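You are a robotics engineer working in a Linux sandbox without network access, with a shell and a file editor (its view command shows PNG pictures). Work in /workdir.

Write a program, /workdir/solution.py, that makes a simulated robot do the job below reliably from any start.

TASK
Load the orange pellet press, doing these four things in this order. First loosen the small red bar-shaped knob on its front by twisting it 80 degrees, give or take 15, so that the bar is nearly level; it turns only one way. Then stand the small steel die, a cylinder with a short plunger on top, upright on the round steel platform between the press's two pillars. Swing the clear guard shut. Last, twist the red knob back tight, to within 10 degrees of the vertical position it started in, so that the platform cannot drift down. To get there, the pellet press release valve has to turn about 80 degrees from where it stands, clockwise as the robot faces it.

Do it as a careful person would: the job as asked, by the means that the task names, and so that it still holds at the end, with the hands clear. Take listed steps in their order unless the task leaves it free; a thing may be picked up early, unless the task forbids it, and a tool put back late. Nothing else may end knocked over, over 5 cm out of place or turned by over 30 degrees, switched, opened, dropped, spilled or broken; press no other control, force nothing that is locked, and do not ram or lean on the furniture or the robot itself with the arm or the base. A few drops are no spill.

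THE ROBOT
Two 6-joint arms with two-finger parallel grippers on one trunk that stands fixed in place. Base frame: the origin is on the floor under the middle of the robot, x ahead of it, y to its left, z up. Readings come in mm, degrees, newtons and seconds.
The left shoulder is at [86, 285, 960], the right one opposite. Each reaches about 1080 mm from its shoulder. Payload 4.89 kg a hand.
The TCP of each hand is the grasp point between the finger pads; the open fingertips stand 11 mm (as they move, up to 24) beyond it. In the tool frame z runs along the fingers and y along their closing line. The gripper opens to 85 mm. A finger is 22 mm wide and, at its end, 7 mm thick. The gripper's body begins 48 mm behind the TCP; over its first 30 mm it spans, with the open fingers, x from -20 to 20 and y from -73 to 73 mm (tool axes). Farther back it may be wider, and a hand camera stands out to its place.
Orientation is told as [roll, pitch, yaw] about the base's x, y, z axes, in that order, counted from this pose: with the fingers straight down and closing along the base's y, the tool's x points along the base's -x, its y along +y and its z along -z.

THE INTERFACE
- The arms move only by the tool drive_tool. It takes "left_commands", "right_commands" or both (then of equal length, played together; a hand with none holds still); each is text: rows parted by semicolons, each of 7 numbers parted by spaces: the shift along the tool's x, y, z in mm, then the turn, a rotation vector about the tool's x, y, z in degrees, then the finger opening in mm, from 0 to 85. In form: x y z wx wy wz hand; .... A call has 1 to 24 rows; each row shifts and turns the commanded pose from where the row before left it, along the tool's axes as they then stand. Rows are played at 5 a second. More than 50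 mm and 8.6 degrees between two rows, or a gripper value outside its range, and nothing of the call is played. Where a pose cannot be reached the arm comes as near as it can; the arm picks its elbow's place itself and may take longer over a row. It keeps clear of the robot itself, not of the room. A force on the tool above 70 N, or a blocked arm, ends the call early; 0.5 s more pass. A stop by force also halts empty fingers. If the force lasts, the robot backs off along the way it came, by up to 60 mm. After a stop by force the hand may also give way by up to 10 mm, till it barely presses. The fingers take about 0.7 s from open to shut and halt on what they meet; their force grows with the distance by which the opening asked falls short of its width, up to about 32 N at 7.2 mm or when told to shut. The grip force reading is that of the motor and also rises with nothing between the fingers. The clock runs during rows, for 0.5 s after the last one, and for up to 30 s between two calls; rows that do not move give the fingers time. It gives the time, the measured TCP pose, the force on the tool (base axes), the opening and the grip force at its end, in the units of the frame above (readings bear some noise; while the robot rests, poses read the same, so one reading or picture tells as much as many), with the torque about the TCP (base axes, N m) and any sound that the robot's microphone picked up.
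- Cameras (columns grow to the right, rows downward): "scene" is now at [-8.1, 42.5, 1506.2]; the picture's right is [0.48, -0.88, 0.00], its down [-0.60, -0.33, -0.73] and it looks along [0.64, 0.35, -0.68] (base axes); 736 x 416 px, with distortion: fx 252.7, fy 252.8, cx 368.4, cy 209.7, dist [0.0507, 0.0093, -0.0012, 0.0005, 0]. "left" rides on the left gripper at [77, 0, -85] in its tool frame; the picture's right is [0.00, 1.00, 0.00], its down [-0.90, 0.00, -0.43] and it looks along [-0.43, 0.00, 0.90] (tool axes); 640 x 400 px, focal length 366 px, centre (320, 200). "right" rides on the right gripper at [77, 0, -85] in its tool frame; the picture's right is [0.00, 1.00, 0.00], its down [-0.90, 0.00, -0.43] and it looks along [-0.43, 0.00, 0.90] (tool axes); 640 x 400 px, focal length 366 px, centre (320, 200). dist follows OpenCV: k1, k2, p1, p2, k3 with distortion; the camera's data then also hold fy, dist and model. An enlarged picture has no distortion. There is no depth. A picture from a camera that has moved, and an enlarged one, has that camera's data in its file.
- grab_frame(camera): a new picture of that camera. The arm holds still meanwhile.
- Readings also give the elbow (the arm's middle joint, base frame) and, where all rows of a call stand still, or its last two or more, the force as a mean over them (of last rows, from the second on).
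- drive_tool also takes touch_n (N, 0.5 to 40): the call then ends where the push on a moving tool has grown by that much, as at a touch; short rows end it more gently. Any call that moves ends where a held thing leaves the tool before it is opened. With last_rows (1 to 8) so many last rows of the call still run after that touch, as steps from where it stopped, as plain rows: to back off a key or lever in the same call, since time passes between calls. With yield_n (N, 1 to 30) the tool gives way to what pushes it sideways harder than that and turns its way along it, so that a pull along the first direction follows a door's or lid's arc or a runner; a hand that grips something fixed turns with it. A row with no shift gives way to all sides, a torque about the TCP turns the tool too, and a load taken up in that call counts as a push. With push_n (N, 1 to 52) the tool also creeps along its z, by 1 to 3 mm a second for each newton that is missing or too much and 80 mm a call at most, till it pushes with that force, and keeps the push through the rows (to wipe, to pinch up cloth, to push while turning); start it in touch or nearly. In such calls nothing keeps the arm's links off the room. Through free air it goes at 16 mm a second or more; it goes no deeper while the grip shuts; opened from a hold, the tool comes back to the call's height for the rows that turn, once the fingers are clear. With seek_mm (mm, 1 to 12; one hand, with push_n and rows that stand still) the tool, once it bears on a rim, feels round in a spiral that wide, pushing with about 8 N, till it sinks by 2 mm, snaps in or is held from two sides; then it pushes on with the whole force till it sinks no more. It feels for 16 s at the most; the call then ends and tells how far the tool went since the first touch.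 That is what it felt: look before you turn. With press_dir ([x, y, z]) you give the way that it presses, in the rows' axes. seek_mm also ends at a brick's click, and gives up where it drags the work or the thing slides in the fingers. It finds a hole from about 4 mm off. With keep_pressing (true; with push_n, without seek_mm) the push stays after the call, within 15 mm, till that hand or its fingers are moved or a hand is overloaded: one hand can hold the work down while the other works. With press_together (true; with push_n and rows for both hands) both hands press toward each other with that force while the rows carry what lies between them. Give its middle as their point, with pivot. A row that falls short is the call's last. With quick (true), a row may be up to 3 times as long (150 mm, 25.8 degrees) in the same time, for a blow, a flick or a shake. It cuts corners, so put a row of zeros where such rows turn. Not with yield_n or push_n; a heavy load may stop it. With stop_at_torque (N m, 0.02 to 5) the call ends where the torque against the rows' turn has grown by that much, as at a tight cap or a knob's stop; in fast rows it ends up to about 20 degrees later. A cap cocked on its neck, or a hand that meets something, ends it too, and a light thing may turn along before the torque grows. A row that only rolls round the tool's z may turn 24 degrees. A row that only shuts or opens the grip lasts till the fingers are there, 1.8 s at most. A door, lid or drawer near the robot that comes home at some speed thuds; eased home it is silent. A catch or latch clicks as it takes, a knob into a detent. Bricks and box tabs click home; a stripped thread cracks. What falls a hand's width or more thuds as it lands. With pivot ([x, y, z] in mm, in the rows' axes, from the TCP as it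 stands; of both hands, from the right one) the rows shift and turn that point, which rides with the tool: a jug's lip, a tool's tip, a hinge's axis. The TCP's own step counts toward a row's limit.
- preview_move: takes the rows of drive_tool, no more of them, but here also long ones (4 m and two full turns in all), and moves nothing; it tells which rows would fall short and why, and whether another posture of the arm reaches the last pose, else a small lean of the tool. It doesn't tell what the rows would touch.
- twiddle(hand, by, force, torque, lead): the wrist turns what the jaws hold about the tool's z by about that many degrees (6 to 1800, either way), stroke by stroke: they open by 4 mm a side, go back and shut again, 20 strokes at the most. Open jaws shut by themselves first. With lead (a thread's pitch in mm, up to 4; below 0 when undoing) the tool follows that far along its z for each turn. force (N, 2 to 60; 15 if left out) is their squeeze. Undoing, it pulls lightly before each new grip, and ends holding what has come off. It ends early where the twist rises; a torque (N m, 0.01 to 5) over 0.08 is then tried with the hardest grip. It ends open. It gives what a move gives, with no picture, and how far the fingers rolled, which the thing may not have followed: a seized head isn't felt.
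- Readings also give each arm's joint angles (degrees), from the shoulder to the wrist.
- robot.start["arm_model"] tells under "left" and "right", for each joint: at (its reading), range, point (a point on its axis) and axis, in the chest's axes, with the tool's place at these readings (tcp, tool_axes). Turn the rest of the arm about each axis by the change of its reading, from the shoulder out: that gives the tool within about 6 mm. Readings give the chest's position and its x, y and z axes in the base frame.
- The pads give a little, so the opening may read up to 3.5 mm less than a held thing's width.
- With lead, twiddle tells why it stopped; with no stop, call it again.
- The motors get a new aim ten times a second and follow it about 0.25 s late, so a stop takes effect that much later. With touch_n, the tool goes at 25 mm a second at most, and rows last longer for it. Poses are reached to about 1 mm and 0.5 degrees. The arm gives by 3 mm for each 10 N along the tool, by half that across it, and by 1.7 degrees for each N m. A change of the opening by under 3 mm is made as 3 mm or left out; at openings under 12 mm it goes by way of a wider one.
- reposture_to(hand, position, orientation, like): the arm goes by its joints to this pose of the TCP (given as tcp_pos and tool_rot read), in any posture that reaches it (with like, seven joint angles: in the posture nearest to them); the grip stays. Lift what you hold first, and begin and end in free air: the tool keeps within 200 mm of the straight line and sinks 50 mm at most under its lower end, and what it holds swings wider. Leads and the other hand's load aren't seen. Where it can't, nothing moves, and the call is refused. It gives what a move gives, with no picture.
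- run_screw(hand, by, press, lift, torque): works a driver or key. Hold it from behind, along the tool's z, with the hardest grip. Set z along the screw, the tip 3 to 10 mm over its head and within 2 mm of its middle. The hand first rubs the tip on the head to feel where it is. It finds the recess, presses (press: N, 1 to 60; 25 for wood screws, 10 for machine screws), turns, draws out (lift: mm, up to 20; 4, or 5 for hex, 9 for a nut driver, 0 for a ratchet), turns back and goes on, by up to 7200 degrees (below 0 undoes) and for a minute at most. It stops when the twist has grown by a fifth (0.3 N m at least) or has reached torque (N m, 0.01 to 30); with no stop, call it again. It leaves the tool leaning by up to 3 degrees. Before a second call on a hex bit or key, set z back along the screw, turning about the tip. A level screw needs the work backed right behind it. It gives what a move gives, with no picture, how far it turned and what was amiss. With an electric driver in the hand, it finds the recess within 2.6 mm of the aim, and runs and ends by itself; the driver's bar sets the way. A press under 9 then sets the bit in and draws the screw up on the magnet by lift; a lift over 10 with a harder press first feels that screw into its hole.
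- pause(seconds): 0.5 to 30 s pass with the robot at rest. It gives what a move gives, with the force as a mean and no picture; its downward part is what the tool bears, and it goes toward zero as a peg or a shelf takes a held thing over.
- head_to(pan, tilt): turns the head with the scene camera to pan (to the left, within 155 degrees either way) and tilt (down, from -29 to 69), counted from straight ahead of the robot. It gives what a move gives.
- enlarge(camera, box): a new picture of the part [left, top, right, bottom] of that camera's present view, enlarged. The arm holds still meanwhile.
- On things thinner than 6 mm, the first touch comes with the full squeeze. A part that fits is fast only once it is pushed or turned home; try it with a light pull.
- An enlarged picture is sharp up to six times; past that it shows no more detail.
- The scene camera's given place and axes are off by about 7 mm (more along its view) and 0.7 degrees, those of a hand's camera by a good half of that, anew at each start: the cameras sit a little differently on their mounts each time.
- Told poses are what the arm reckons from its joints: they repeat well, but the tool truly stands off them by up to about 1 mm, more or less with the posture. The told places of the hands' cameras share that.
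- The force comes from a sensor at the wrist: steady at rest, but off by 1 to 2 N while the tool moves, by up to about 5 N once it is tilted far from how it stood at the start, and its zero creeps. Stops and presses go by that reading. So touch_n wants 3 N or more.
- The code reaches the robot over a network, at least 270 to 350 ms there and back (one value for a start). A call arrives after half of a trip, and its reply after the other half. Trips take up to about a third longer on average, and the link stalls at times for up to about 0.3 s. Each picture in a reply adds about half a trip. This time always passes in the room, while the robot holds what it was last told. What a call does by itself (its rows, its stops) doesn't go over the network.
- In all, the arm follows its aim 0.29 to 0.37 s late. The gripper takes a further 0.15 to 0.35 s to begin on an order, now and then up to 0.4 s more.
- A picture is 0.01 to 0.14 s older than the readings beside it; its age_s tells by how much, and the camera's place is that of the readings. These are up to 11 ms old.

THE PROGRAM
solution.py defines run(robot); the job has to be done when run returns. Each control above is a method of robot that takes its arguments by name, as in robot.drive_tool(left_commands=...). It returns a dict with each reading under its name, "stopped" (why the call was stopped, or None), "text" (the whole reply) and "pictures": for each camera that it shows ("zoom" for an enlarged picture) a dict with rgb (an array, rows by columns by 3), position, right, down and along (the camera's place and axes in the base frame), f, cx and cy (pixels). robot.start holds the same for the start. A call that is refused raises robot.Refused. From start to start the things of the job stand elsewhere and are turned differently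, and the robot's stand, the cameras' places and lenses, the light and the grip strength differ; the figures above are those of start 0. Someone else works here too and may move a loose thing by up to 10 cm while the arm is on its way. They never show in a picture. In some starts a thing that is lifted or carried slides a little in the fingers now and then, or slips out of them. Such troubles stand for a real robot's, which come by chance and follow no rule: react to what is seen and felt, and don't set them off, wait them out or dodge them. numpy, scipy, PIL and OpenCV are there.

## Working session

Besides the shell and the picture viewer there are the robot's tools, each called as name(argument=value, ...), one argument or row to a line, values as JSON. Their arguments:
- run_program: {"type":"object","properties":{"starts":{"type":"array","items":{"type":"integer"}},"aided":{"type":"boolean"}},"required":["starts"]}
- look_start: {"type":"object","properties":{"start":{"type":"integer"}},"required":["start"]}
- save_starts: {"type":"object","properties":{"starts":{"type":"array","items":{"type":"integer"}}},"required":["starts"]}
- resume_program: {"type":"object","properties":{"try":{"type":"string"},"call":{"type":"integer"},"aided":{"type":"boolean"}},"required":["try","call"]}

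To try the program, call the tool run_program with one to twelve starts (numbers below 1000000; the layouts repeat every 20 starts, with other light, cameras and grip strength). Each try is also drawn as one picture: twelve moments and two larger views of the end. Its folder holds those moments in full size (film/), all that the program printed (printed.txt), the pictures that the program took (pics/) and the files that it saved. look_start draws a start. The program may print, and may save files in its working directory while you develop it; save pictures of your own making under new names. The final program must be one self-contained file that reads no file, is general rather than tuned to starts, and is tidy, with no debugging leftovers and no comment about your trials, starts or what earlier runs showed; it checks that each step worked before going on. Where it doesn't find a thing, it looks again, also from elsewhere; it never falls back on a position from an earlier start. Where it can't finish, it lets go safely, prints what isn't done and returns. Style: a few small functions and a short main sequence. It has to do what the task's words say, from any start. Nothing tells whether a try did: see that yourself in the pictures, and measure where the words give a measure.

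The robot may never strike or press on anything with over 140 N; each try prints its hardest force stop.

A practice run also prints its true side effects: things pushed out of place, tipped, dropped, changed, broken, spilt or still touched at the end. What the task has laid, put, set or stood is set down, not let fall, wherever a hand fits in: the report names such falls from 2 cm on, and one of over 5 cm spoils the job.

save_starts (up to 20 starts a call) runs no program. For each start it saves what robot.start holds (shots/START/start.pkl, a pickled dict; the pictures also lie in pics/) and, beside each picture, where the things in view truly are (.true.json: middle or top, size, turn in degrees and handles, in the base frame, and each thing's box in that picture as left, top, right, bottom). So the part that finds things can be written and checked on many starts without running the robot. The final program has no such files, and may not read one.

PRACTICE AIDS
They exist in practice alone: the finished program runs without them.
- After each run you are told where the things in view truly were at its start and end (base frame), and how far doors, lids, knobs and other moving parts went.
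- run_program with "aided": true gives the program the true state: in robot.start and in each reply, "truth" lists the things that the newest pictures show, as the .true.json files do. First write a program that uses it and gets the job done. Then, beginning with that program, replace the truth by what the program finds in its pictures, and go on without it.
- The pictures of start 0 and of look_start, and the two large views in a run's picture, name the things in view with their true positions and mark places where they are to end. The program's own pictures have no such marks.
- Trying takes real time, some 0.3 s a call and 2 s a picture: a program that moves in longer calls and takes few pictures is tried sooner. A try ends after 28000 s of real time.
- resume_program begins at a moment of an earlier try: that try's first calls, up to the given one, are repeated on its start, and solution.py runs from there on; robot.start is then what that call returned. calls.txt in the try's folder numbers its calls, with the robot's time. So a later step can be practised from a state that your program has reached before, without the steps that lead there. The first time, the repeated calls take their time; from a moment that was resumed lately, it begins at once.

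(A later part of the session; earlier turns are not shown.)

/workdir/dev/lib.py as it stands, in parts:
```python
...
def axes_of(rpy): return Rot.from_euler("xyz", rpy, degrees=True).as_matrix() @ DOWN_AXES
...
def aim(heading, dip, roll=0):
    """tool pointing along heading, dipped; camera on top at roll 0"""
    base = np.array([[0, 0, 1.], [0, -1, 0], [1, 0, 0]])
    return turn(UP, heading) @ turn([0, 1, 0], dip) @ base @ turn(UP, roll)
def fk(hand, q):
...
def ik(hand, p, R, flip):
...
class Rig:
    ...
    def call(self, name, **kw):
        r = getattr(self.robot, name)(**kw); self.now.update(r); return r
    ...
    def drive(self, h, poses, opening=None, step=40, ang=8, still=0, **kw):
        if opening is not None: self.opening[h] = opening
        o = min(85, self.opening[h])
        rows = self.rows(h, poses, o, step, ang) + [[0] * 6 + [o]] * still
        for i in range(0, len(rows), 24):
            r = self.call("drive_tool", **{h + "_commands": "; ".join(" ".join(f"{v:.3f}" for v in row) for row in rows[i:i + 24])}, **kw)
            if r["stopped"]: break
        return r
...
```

View /tmp/a.png

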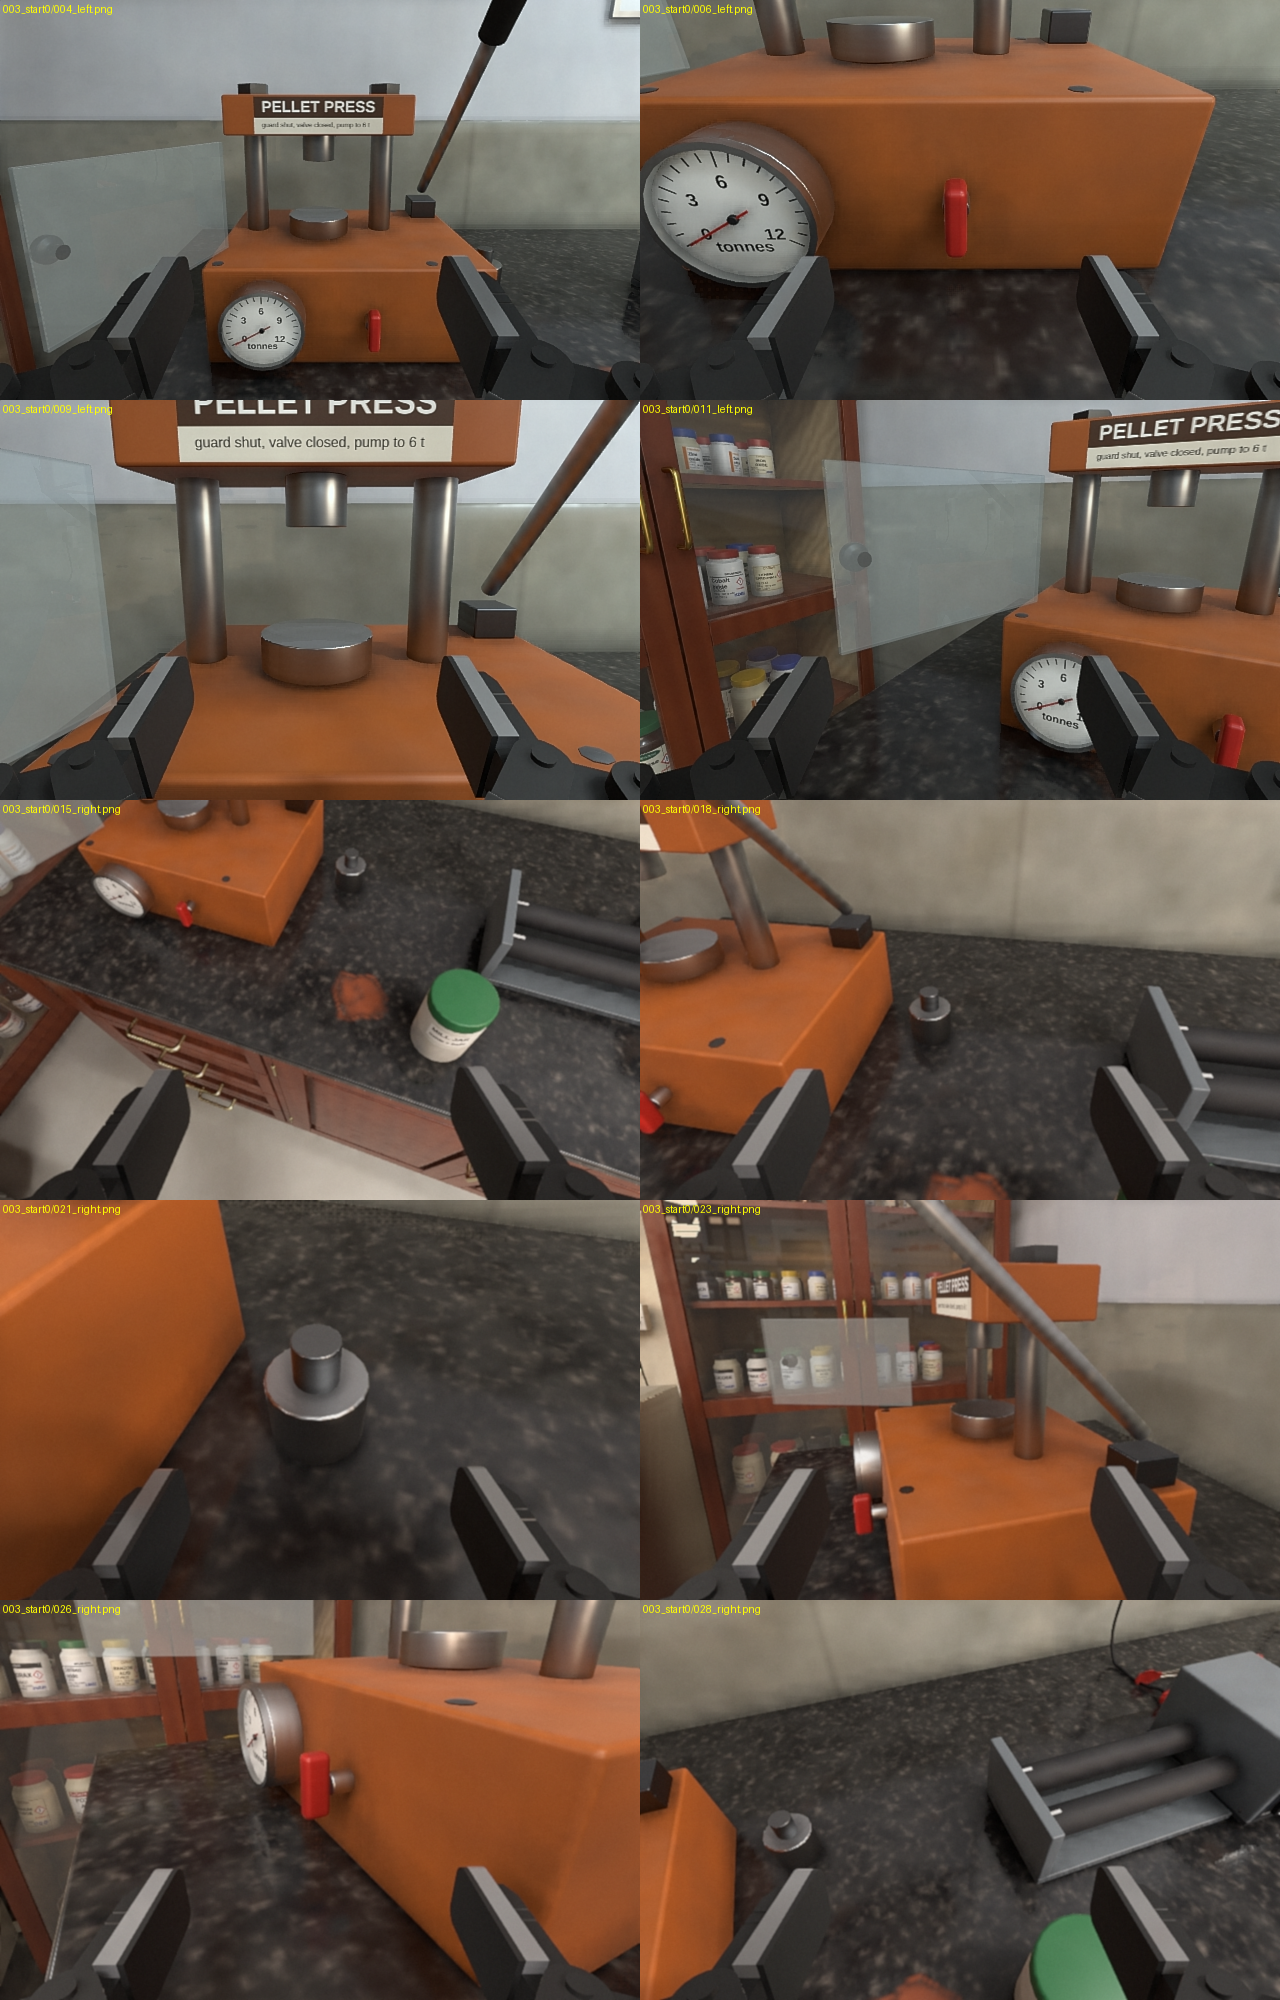

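```bash
cd /workdir/dev; cat > geo.py <<'EOF'
import numpy as np, json
np.set_printoptions(precision=1,suppress=True,linewidth=200)
def cam(run,name):
    c=json.load(open(f'/workdir/runs/{run}/pics/{name}.json')); return {k:np.array(v) if isinstance(v,list) else v for k,v in c.items()}
def ray(c,u,v): return c['along']+c['right']*(u-c['cx'])/c['f']+c['down']*(v-c['cy'])/c['f']
def hit(c,u,v,ax,val):
    d=ray(c,u,v); return c['position']+d*(val-c['position'][ax])/d[ax]
def tri(obs):
    A=np.zeros((3,3));b=np.zeros(3)
    for c,u,v in obs:
        d=ray(c,u,v);d/=np.linalg.norm(d);M=np.eye(3)-np.outer(d,d);A+=M;b+=M@c['position']
    return np.linalg.solve(A,b)
def proj(c,p):
    d=np.asarray(p)-c['position']; z=d@c['along']; return np.stack([c['cx']+c['f']*(d@c['right'])/z,c['cy']+c['f']*(d@c['down'])/z],-1)
EOF
python3 - <<'EOF'
from geo import *
R='003_start0'; O=np.array([900,250,0])
a,b,c,d,e,f,g,h,i,j=[cam(R,n) for n in '004_left 006_left 009_left 011_left 015_right 018_right 021_right 023_right 026_right 028_right'.split()]
P=lambda n,p: print(n,p-O)
P('front top left',hit(a,203,271,0,770));P('front bot left',hit(a,211,362,0,770))
P('front top right',hit(b,574,99,0,770));P('front bot right',hit(b,520,268,0,770))
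P('front top right tri',tri([(b,574,99),(e,266,96),(f,143,265),(h,259,338)]))
P('back top right',tri([(e,321,12),(f,245,132),(h,555,288)]))
P('knob top',hit(b,316,180,0,742));P('knob bot',hit(b,316,257,0,742));P('knob l',hit(b,305,220,0,742));P('knob r',hit(b,327,220,0,742))
P('knob side near top',hit(i,302,155,1,185));P('knob side far top',hit(i,329,155,1,185));P('knob side bot',hit(i,315,218,1,185))
P('beam bl',tri([(a,224,135),(c,115,65),(d,409,73)]));P('beam br',tri([(a,414,135),(c,518,65)]));P('beam tl',tri([(a,221,95),(d,411,21)]));P('beam back r',tri([(h,457,121),(f,136,22)]))
P('anvil l',hit(c,286,126,0,900));P('anvil r',hit(c,347,126,0,900));P('anvil bot front',hit(c,316,127,0,880));P('anvil top front',hit(c,316,73,0,880))
P('plat l',hit(c,261,233,0,900));P('plat r',hit(c,372,233,0,900));P('plat front',hit(c,316,249,2,998));P('plat back',hit(c,316,219,2,998))
P('pil l',hit(c,186,230,0,900));P('pil l',hit(c,225,230,0,900));P('pil r',hit(c,408,230,0,900));P('pil r',hit(c,448,230,0,900))
P('guard free top',tri([(a,10,168),(d,183,60),(h,122,118)]));P('guard free bot',tri([(a,44,351),(d,199,254),(h,135,205)]))
P('guard hinge top',tri([(a,222,142),(d,404,77),(h,268,118)]));P('guard hinge bot',tri([(a,228,246),(d,398,200),(h,272,205)]))
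P('guard knob ball',tri([(a,47,249),(d,214,158)]));P('guard knob stem',tri([(a,63,252),(d,224,160)]))
P('screw r',tri([(a,432,264),(b,440,89),(c,596,355),(h,267,289)]));P('screw l',tri([(a,216,264),(d,381,215)]))
P('gauge c',tri([(a,262,331),(b,93,219),(d,421,302)]));P('gauge l',hit(a,219,331,0,744));P('gauge r',hit(a,304,331,0,744))
P('die plunger top',tri([(g,316,141),(f,290,192),(e,351,53),(j,148,215)]))
for z in (920,): print(hit(g,292,141,2,z),hit(g,342,141,2,z))
print(hit(g,264,182,2,895),hit(g,369,182,2,895),hit(g,316,218,2,895))
P('mill plate top back',tri([(e,517,70),(f,514,187),(j,356,139)]));P('mill plate top front',tri([(e,490,147),(f,559,293),(j,417,235)]))
P('mill base front l',hit(j,397,283,2,850));P('mill base front r',hit(j,590,215,2,850))
P('mill box top',hit(j,535,62,2,990));P('mill box top',hit(j,610,105,2,990))
P('wall',hit(f,500,147,2,850));P('wall',hit(j,200,88,2,850))
P('counter edge',hit(e,200,228,2,850));P('counter edge',hit(e,500,335,2,850));P('counter corner',hit(i,97,152,2,850))
P('lever block',tri([(c,490,200),(f,212,115),(h,503,245)]))
EOF
```

```text
front top left [-130.   127.7  970.4]
front bot left [-130.   126.7  856.6]
front top right [-130.  -189.4  968.5]
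front bot right [-130.  -192.5  857. ]
front top right tri [-127.9 -194.   966.5]
back top right [ 109.4 -201.9  970.8]
knob top [-158.   -58.6  936.9]
knob bot [-158.   -58.2  889.2]
knob l [-158.   -52.7  913.6]
knob r [-158.   -64.1  913.6]
knob side near top [-167.5  -65.   933.3]
knob side far top [-149.8  -65.   930.9]
knob side bot [-159.4  -65.   889.7]
beam bl [ -29.7  123.7 1110.3]
beam br [ -35.1 -116.  1110.7]
beam tl [ -51.9  119.  1157.4]
beam back r [  77.3 -106.  1111.7]
anvil l [   0.    23.5 1076. ]
anvil r [   0.   -19.1 1076. ]
anvil bot front [ -20.     2.3 1075.1]
anvil top front [ -20.     2.2 1108.3]
plat l [  0.   43.2 998.7]
plat r [  0.  -38.5 998.8]
plat front [-34.9   2.3 998. ]
plat back [ 46.4   3.3 998. ]
pil l [   0.    98.4 1001. ]
pil l [   0.    69.6 1001. ]
pil r [   0.   -64.9 1001.1]
pil r [   0.   -94.3 1001.1]
guard free top [-284.2  184.5 1104.8]
guard free bot [-282.5  187.4  976.9]
guard hinge top [ -79.   114.1 1104.2]
guard hinge bot [-78.2 113.5 978.2]
guard knob ball [-251.4  198.1 1041.1]
guard knob stem [-259.   181.1 1041.9]
screw r [-113.3 -126.   970.8]
screw l [-120.9  116.6  974.2]
gauge c [-147.9   64.8  908.4]
gauge l [-156.   106.8  914.1]
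gauge r [-156.    17.3  914.5]
die plunger top [  73.9 -271.7  910.9]
[960.1 -14.  920. ] [967.3 -36.5 920. ]
[952.1   0.2 895. ] [968.7 -51.8 895. ] [938.1 -32.9 895. ]
mill plate top back [  71.5 -540.9  954.4]
mill plate top front [ -95.3 -528.7  963. ]
mill base front l [ -78.5 -539.3  850. ]
mill base front r [ -74.5 -840.1  850. ]
mill box top [  99.9 -814.8  990. ]
mill box top [  -9.4 -833.3  990. ]
wall [ 390.8 -621.1  850. ]
wall [ 414.7 -369.8  850. ]
counter edge [-312.1 -150.2  850. ]
counter edge [-314.1 -601.3  850. ]
counter corner [-313.7  296.9  850. ]
lever block [  93.3 -167.7 1004.6]
```

```bash
cd /workdir; ls runs/003_start0/film; python3 -c "
from PIL import Image
import glob
print(Image.open('runs/003_start0/film.png').size, [Image.open(f).size for f in sorted(glob.glob('runs/003_start0/film/*.png'))])"
```

```text
00_0s.png
01_7s.png
02_7s.png
03_13s.png
04_19s.png
05_19s.png
06_24s.png
07_24s.png
08_30s.png
09_38s.png
10_38s.png
11_43s.png
(1280, 1000) [(640, 400), (640, 400), (640, 400), (640, 400), (640, 400), (640, 400), (640, 400), (640, 400), (640, 400), (640, 400), (640, 400), (640, 400)]
```

View /workdir/runs/003_start0/film.png

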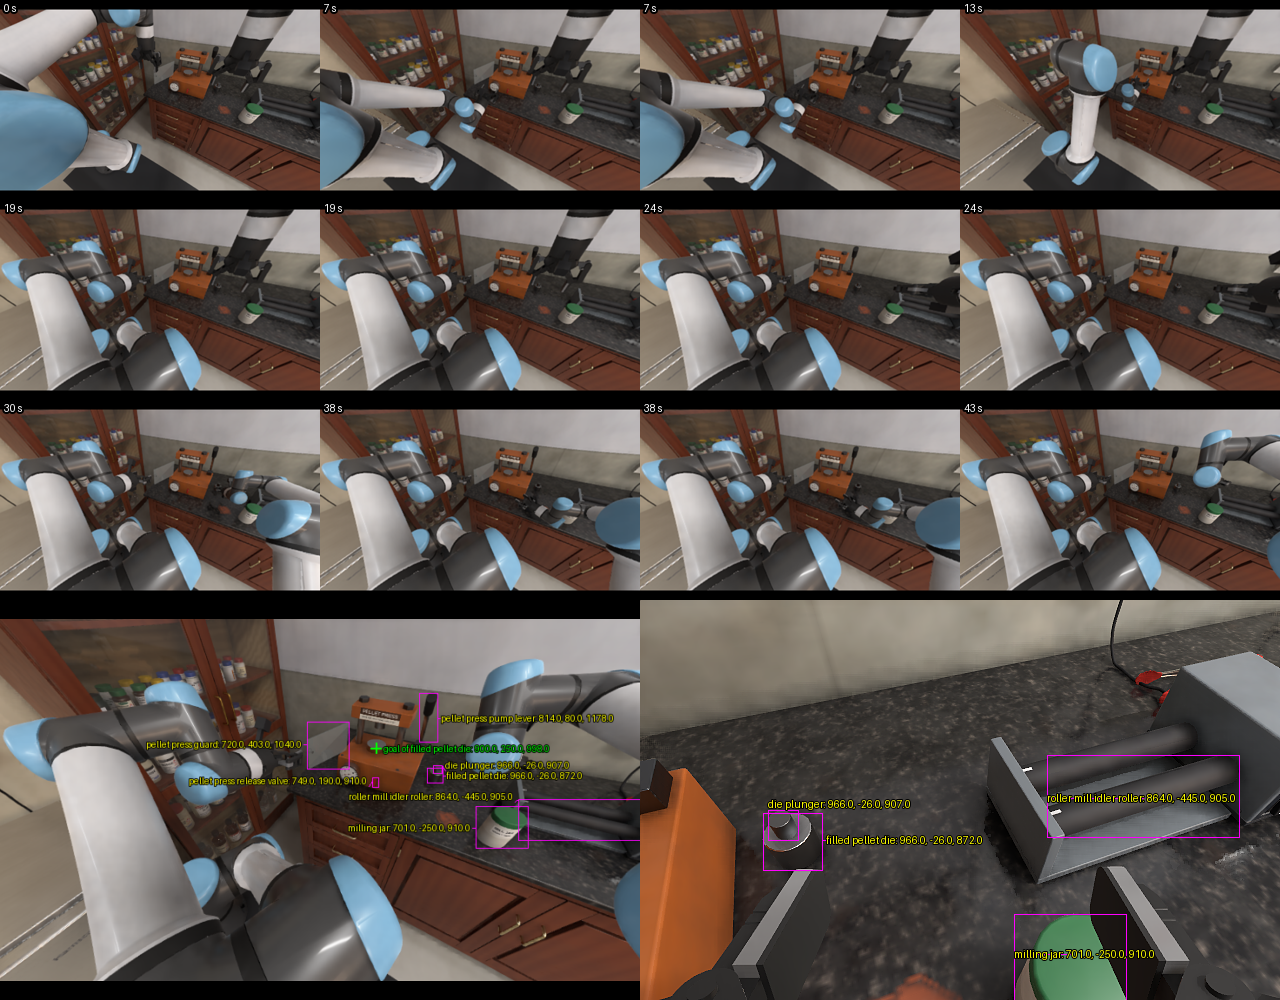

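```bash
cd /workdir/dev; cat > e2.py <<'EOF'
def run(robot):
    g = Rig(robot); log = []
    def snap(c, box=None):
        r = g.call("enlarge", camera=c, box=box) if box else g.call("grab_frame", camera=c)
        log.append((c, r["pictures"]["zoom" if box else c], {k: v for k, v in g.now.items() if k not in ("pictures", "text")}))
    def joints(h, q1):
        q0 = np.array(g.now[h + "_joint angles"]); n = int(np.abs(q1 - q0).max() / 4) + 1
        r = g.drive(h, [fk(h, q0 + (q1 - q0) * t)[:2] for t in np.linspace(0, 1, n + 1)[1:]])
        print(h, "want", np.round(q1, 1), "got", r[h + "_joint angles"], r["stopped"], r["time"])
    joints("left", ik("left", (450, 200, 1250), aim(0, 10), -1))
    joints("right", ik("right", (620, -150, 1300), aim(0, 10), -1))
    joints("right", ik("right", (620, -150, 1300), aim(0, 10), -1))
    joints("right", ik("right", (500, -100, 1300), aim(0, 60, 180), 1))
    joints("right", ik("right", (560, 0, 1300), aim(80, 0), -1))
    joints("left", ik("left", (400, 450, 1150), aim(0, 10), -1))
    g.call("head_to", pan=-10, tilt=25); snap("scene"); snap("scene", [200, 110, 480, 285])
    joints("right", ik("right", (560, 0, 1300), aim(80, 0, 70), -1)); snap("scene", [200, 110, 480, 285])
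    joints("right", ik("right", (450, -450, 1250), aim(0, 10), -1))
    joints("left", ik("left", (620, 300, 1350), aim(-20, 20), -1))
    for pan, tilt in [(70, 35), (140, 35), (-70, 35), (-140, 35), (0, 69)]:
        g.call("head_to", pan=pan, tilt=tilt); snap("scene")
    joints("left", ik("left", (560, 100, 1250), aim(-120, 5), -1)); snap("left")
    joints("left", ik("left", (560, 100, 1300), aim(-160, 10), -1)); snap("left")
    pickle.dump(log, open("log.pkl", "wb"))
EOF
python3 - <<'EOF'
from lib import *
np.set_printoptions(precision=0,suppress=True)
for h,p,R,f in [("left", (450, 200, 1250), aim(0, 10), -1),("right", (620, -150, 1300), aim(0, 10), -1),("right", (500, -100, 1300), aim(0, 60, 180), 1),("right", (560, 0, 1300), aim(80, 0), -1),("left", (620, 300, 1350), aim(-20, 20), -1),("left", (560, 100, 1250), aim(-120, 5), -1),("left", (560, 100, 1300), aim(-160, 10), -1),("left", (430, 100, 1400), aim(-120, 20), -1),("left", (430, 100, 1400), aim(-170, 30), 1),("left", (430, 100, 1400), aim(-120, 20), 1),("right", (560, 0, 1300), aim(60, 0), -1)]:
    print(h,ik(h,p,R,f))
EOF
```

```text
left [  25.  -19.    0.  105.  -15. -115.    5.]
right [  21.    4.    0.   78.  -19. -111.    4.]
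right [ 28.  -6.   0.  84. 105. 104.  25.]
right [  6.  11.   0.  75.  -3. -16.   0.]
left [-16.  -0.   0.  70. -45. -57. -14.]
left [  -2.   38.    0.   71.  208.  -32. -172.]
left None
left [  -1.   20.    0.   63.  209.  -37. -151.]
left None
left [-1. 11.  0. 51.  7. 37. 29.]
right [ 11.   3.   0.  85.  -2. -41.   0.]
```

```bash
cd /workdir/dev; python3 - <<'EOF'
s=open('e2.py').read()
s=s.replace('''    joints("left", ik("left", (560, 100, 1250), aim(-120, 5), -1)); snap("left")
    joints("left", ik("left", (560, 100, 1300), aim(-160, 10), -1)); snap("left")
''','''    g.call("head_to", pan=0, tilt=30)
    joints("left", ik("left", (430, 100, 1400), aim(-120, 20), 1)); snap("left")
    joints("left", np.array([10, 10, 0, 70, 40, 60, 30.])); snap("left")
''')
open('e2.py','w').write(s)
EOF
cat lib.py e2.py > ../solution.py
```

```text
(no output)
```

run_program(
  starts=[9],
  aided=true,
)

```text
start 9: the program crashed; ended at 50 s after 12 calls; force stops 0; side effects: none; picture: runs/004_start9/film.png
truly, at the start (base frame, mm): pellet press release valve middle [899.0, 140.0, 910.0], turned to 0.0 degrees (shut 0.0, open 90.0); filled pellet die middle [938.0, -136.0, 872.0], turned 54.0 degrees; pellet press ram top [1050.0, 200.0, 998.0], turned -90.0 degrees; pellet press guard middle [870.0, 353.0, 1040.0], turned to 110.0 degrees (shut 0.0, open 110.0)
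truly, at the end (base frame, mm): pellet press release valve middle [899.0, 140.0, 910.0], turned to 0.0 degrees (shut 0.0, open 90.0); filled pellet die middle [938.0, -136.0, 872.0], turned 54.0 degrees; pellet press ram top [1050.0, 200.0, 998.0], turned -90.0 degrees; pellet press guard middle [870.0, 353.0, 1040.0], turned to 110.0 degrees (shut 0.0, open 110.0); pellet press pump lever middle [964.0, 30.0, 1178.0], turned to -0.0 degrees (shut 0.0, open 32.0)
truly, parts that move: pellet press release valve turns from 0 (shut) to 90 (open) degrees: 0 at the start, 0 to 0 on the way, 0 at the end; pellet press guard turns from 0 (shut) to 110 (open) degrees: 110 at the start, 110 to 110 on the way, 110 at the end; pellet press pump lever turns from 0 (shut) to 32 (open) degrees: -0 at the start, -0 to -0 on the way, -0 at the end
left want [  25.3  -19.3    0.   105.1  -15.3 -114.9    4.7] got [25.3, -19.4, 0.0, 105.0, -15.5, -114.9, 4.9] None 13.1
right want [  21.4    3.9    0.    77.9  -19.  -111.1    3.9] got [21.4, 3.9, 0.0, 77.6, -19.3, -111.1, 3.9] None 26.4
right want [  21.4    3.9    0.    77.9  -19.  -111.1    3.9] got [21.4, 3.8, 0.0, 77.9, -19.0, -111.0, 3.9] None 27.6
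right want [ 27.8  -5.5   0.   83.6 105.1 103.5  24.6] got [27.9, -5.6, 0.0, 83.8, 105.6, 103.7, 24.6] None 41.5
right want [  5.9  11.2   0.   75.4  -3.4 -15.9   0. ] got [5.9, 11.1, 0.0, 75.7, -2.9, -16.0, 0.5] None 49.4
Traceback (most recent call last):
  File "solution.py", line 87, in run
    joints("left", ik("left", (400, 450, 1150), aim(0, 10), -1))
    ~~~~~~^^^^^^^^^^^^^^^^^^^^^^^^^^^^^^^^^^^^^^^^^^^^^^^^^^^^^^
  File "solution.py", line 79, in joints
    q0 = np.array(g.now[h + "_joint angles"]); n = int(np.abs(q1 - q0).max() / 4) + 1
                                                              ~~~^~~~
TypeError: unsupported operand type(s) for -: 'NoneType' and 'float'
```

```bash
cd /workdir/dev; sed -i 's/(400, 450, 1150), aim(0, 10)/(520, 450, 1150), aim(0, 10)/' e2.py; python3 - <<'EOF'
from lib import *
print(ik("left", (520, 450, 1150), aim(0, 10), -1), ik("right", (450, -450, 1250), aim(0, 10), -1), ik("right", (520, -450, 1250), aim(0, 10), -1))
EOF
sed -i 's/(450, -450, 1250)/(520, -450, 1250)/' e2.py; cat lib.py e2.py > ../solution.py
```

```text
[-44.50715975 -25.83699187   0.         123.66882823  -6.05582448
 -46.34228637  -9.68625571] [-71.26196708 -37.38951595   0.         115.31320584 -40.83834028
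 -21.15457177 -27.10801002] [-44.50715975 -25.96141845   0.         109.07714232 -20.77193698
 -46.34228637  -9.68625571]
```

run_program(
  starts=[9],
  aided=true,
)

```text
start 9: the program ran to its end; ended at 98 s after 35 calls; force stops 0; side effects: none; picture: runs/005_start9/film.png
truly, at the start (base frame, mm): pellet press release valve middle [899.0, 140.0, 910.0], turned to 0.0 degrees (shut 0.0, open 90.0); filled pellet die middle [938.0, -136.0, 872.0], turned 54.0 degrees; pellet press ram top [1050.0, 200.0, 998.0], turned -90.0 degrees; pellet press guard middle [870.0, 353.0, 1040.0], turned to 110.0 degrees (shut 0.0, open 110.0)
truly, at the end (base frame, mm): pellet press release valve middle [899.0, 140.0, 910.0], turned to 0.0 degrees (shut 0.0, open 90.0); filled pellet die middle [938.0, -136.0, 872.0], turned 54.0 degrees; pellet press ram top [1050.0, 200.0, 998.0], turned -90.0 degrees; pellet press guard middle [870.0, 353.0, 1040.0], turned to 110.0 degrees (shut 0.0, open 110.0)
truly, parts that move: pellet press release valve turns from 0 (shut) to 90 (open) degrees: 0 at the start, 0 to 0 on the way, 0 at the end; pellet press guard turns from 0 (shut) to 110 (open) degrees: 110 at the start, 110 to 110 on the way, 110 at the end; pellet press pump lever turns from 0 (shut) to 32 (open) degrees: -0 at the start, -0 to -0 on the way, -0 at the end
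left want [  25.3  -19.3    0.   105.1  -15.3 -114.9    4.7] got [25.3, -19.4, 0.0, 105.0, -15.5, -114.9, 4.9] None 13.1
right want [  21.4    3.9    0.    77.9  -19.  -111.1    3.9] got [21.3, 3.8, 0.0, 77.8, -19.1, -110.7, 3.8] None 26.2
right want [  21.4    3.9    0.    77.9  -19.  -111.1    3.9] got [21.7, 4.0, 0.0, 77.7, -19.0, -111.7, 4.0] None 27.4
right want [ 27.8  -5.5   0.   83.6 105.1 103.5  24.6] got [27.7, -5.5, 0.0, 83.5, 105.0, 103.3, 24.2] None 41.1
right want [  5.9  11.2   0.   75.4  -3.4 -15.9   0. ] got [5.9, 11.1, 0.0, 75.7, -3.0, -16.1, -0.1] None 49.1
left want [-44.5 -25.8   0.  123.7  -6.1 -46.3  -9.7] got [-44.5, -25.8, 0.0, 123.8, -5.4, -46.1, -9.4] None 53.7
right want [  5.9  11.2   0.   75.4  -3.4 -15.9  70. ] got [5.9, 11.5, 0.0, 74.9, -4.2, -15.9, 69.6] None 60.9
right want [-44.5 -26.    0.  109.1 -20.8 -46.3  -9.7] got [-44.8, -26.0, 0.0, 109.4, -20.6, -45.8, -9.4] None 66.3
left want [-15.6  -0.5   0.   69.7 -44.9 -56.8 -13.8] got [-15.3, -0.4, 0.0, 69.5, -45.1, -57.5, -13.9] None 70.1
left want [-1.3 10.7  0.  50.8  6.5 36.6 29.4] got [-1.4, 10.9, 0.0, 50.3, 6.0, 36.9, 29.2] None 93.7
left want [10. 10.  0. 70. 40. 60. 30.] got [9.9, 10.1, 0.0, 70.1, 39.9, 59.8, 29.5] None 96.9
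```

```bash
cd /workdir; R=$(ls -d runs/*|tail -1); F=$(ls $R/pics/*.png | grep -v 000_); echo $F; python3 - $F <<'EOF'
import sys
from PIL import Image
F=sys.argv[1:]
W=Image.new('RGB',(736*2,416*((len(F)+1)//2)))
for j,f in enumerate(F): 
    i=Image.open(f); print(f,i.size); W.paste(i,(736*(j%2),416*(j//2)))
W.save('/tmp/a.png')
EOF
```

```text
runs/005_start9/pics/023_scene.png runs/005_start9/pics/024_zoom.png runs/005_start9/pics/027_zoom.png runs/005_start9/pics/033_scene.png runs/005_start9/pics/035_scene.png runs/005_start9/pics/037_scene.png runs/005_start9/pics/039_scene.png runs/005_start9/pics/041_scene.png runs/005_start9/pics/045_left.png runs/005_start9/pics/047_left.png
runs/005_start9/pics/023_scene.png (736, 416)
runs/005_start9/pics/024_zoom.png (736, 416)
runs/005_start9/pics/027_zoom.png (736, 416)
runs/005_start9/pics/033_scene.png (736, 416)
runs/005_start9/pics/035_scene.png (736, 416)
runs/005_start9/pics/037_scene.png (736, 416)
runs/005_start9/pics/039_scene.png (736, 416)
runs/005_start9/pics/041_scene.png (736, 416)
runs/005_start9/pics/045_left.png (640, 400)
runs/005_start9/pics/047_left.png (640, 400)
```

View /tmp/a.png

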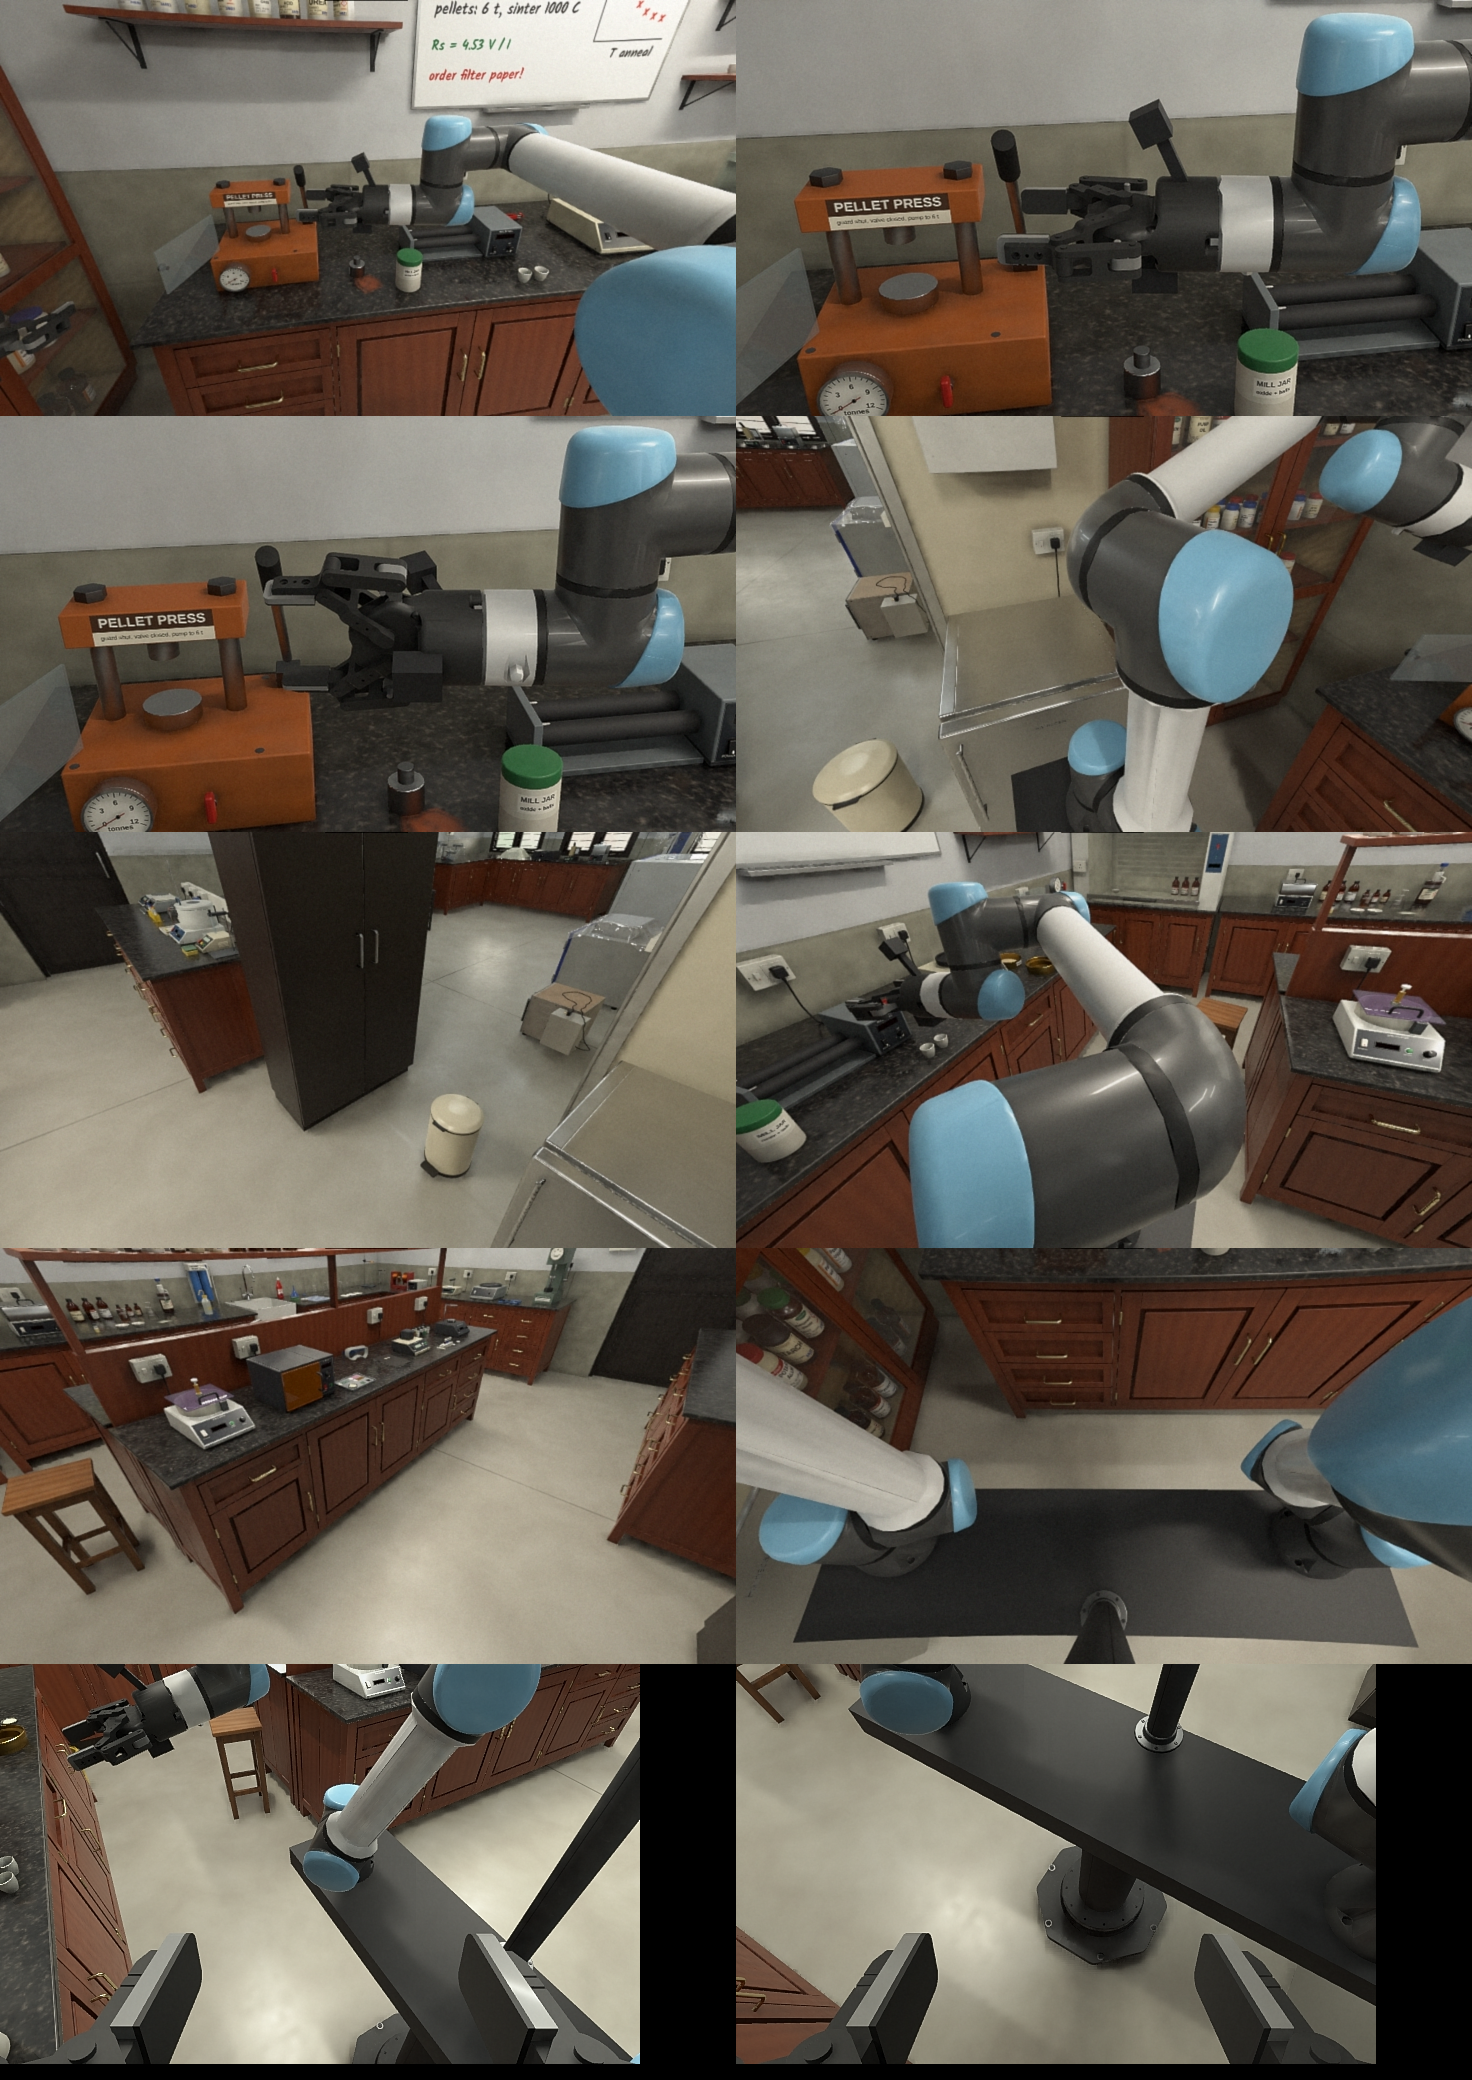

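```bash
cd /workdir/dev; python3 - <<'EOF'
from lib import *
from geo import *
log=pickle.load(open('../runs/005_start9/log.pkl','rb'))
out=[]
for k,(a,b) in ((1,(0,2)),(2,(1,2))):
    c,pic,now=log[k]
    p=np.array(now['right_tcp_pos']);R=axes_of(now['right_tool_rot'])
    # rectify onto the plane through the tool axis that faces the camera
    v=pic['position']-p; v-=R[:,2]*(v@R[:,2]); v/=np.linalg.norm(v); n=np.cross(R[:,2],v)
    if n[2]<0: n=-n
    print('side dir in tool axes',np.round(R.T@n,2),'view dir',np.round(R.T@v,2))
    zz,ss=np.meshgrid(np.arange(30,-330,-1/3),np.arange(170,-90,-1/3))
    P=p+zz[...,None]*R[:,2]+ss[...,None]*n
    uv=proj(pic,P).astype(np.float32)
    im=cv2.remap(pic['rgb'],uv[...,0],uv[...,1],cv2.INTER_CUBIC)
    im=(255*(im/255.)**0.55).astype(np.uint8)
    for z in range(0,-330,-50): cv2.line(im,((30-z)*3,0),((30-z)*3,780),(255,255,0),1); cv2.putText(im,str(z),((30-z)*3,15),0,.5,(255,255,0))
    for s in range(-50,170,50): cv2.line(im,(0,(170-s)*3),(1080,(170-s)*3),(0,255,0),1); cv2.putText(im,str(s),(0,(170-s)*3),0,.5,(0,255,0))
    out.append(im)
cv2.imwrite('/tmp/a.png',np.vstack(out)[...,::-1])
O=np.array([1050,200,0])
def sh(pic,u,v,ax,val):
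    K=np.array([[pic['f'],0,pic['cx']],[0,pic['f'],pic['cy']],[0,0,1]])
    if 'dist' in pic: u,v=cv2.undistortPoints(np.array([[[u,v]]],float),K,pic['dist'],P=K)[0,0]
    return hit(pic,u,v,ax,val)
s=log[0][1]; print('cab corner floor',sh(s,133,358,2,0)-O, sh(s,90,415,2,0)-O,'shelf',sh(s,398,22,0,1050+200)-O,'counter corner',sh(s,130,345,2,850)-O,sh(s,600,305,2,850)-O)
s=log[7][1]; print('plate',sh(s,88,241,2,797),sh(s,645,241,2,797),sh(s,57,393,2,797),sh(s,683,399,2,797),'mast',sh(s,367,365,2,797),'cab',sh(s,200,65,2,0)-O,sh(s,175,200,2,0)-O)
s=log[3][1]; print('fridge',sh(s,205,300,2,850)-O,sh(s,210,200,2,850)-O,'cab',sh(s,500,310,2,0)-O,sh(s,600,230,2,0)-O)
s=log[9][1]; print('plate',sh(s,115,42,2,797),sh(s,640,310,2,797),'mast',sh(s,424,68,2,797))
s=log[8][1]; print('mast top',sh(s,630,100,1,0),sh(s,515,280,1,0))
for i in [0,1,2,9,15]:
    s=pickle.load(open(f'/workdir/shots/{i}/start.pkl','rb')); print(s['pictures']['scene']['position'],s['head pan, tilt'])
EOF
```

```text
side dir in tool axes [0.9 0.4 0. ] view dir [ 0.4 -0.9  0. ]
side dir in tool axes [ 0.7 -0.7  0. ] view dir [-0.7 -0.7  0. ]
cab corner floor [486.7 862.7   0. ] [185.1 895.1   0. ] shelf [ 200.  -538.7 1656.4] counter corner [-310.9  292.7  850. ] [ -394.1 -1052.2   850. ]
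plate [163.7 599.2 797. ] [ 162.7 -590.9  797. ] [-115.  555.  797.] [-124.4 -555.2  797. ] mast [-84.3   2.7 797. ] cab [417.5 799.3   0. ] [-452.3  766.3    0. ]
fridge [-1316.2   545.4   850. ] [-1324.8  1051.9   850. ] cab [  3.1 722.    0. ] [1178.6 1074.1    0. ]
plate [ 147.3 -546.4  797. ] [141.6 449.8 797. ] mast [-101.8    6.4  797. ]
mast top [ -40.6    0.  1283.3] [-75.2   0.  876.1]
[  -8.1   42.5 1506.2] [28.6, 43.1]
[ -37.7   84.4 1526.6] [60.2, 30.6]
[   5.2    9.7 1511.6] [6.1, 39.6]
[  10.    10.8 1524.6] [6.4, 31.8]
[   5.9   40.  1539.8] [23.5, 22.9]
```

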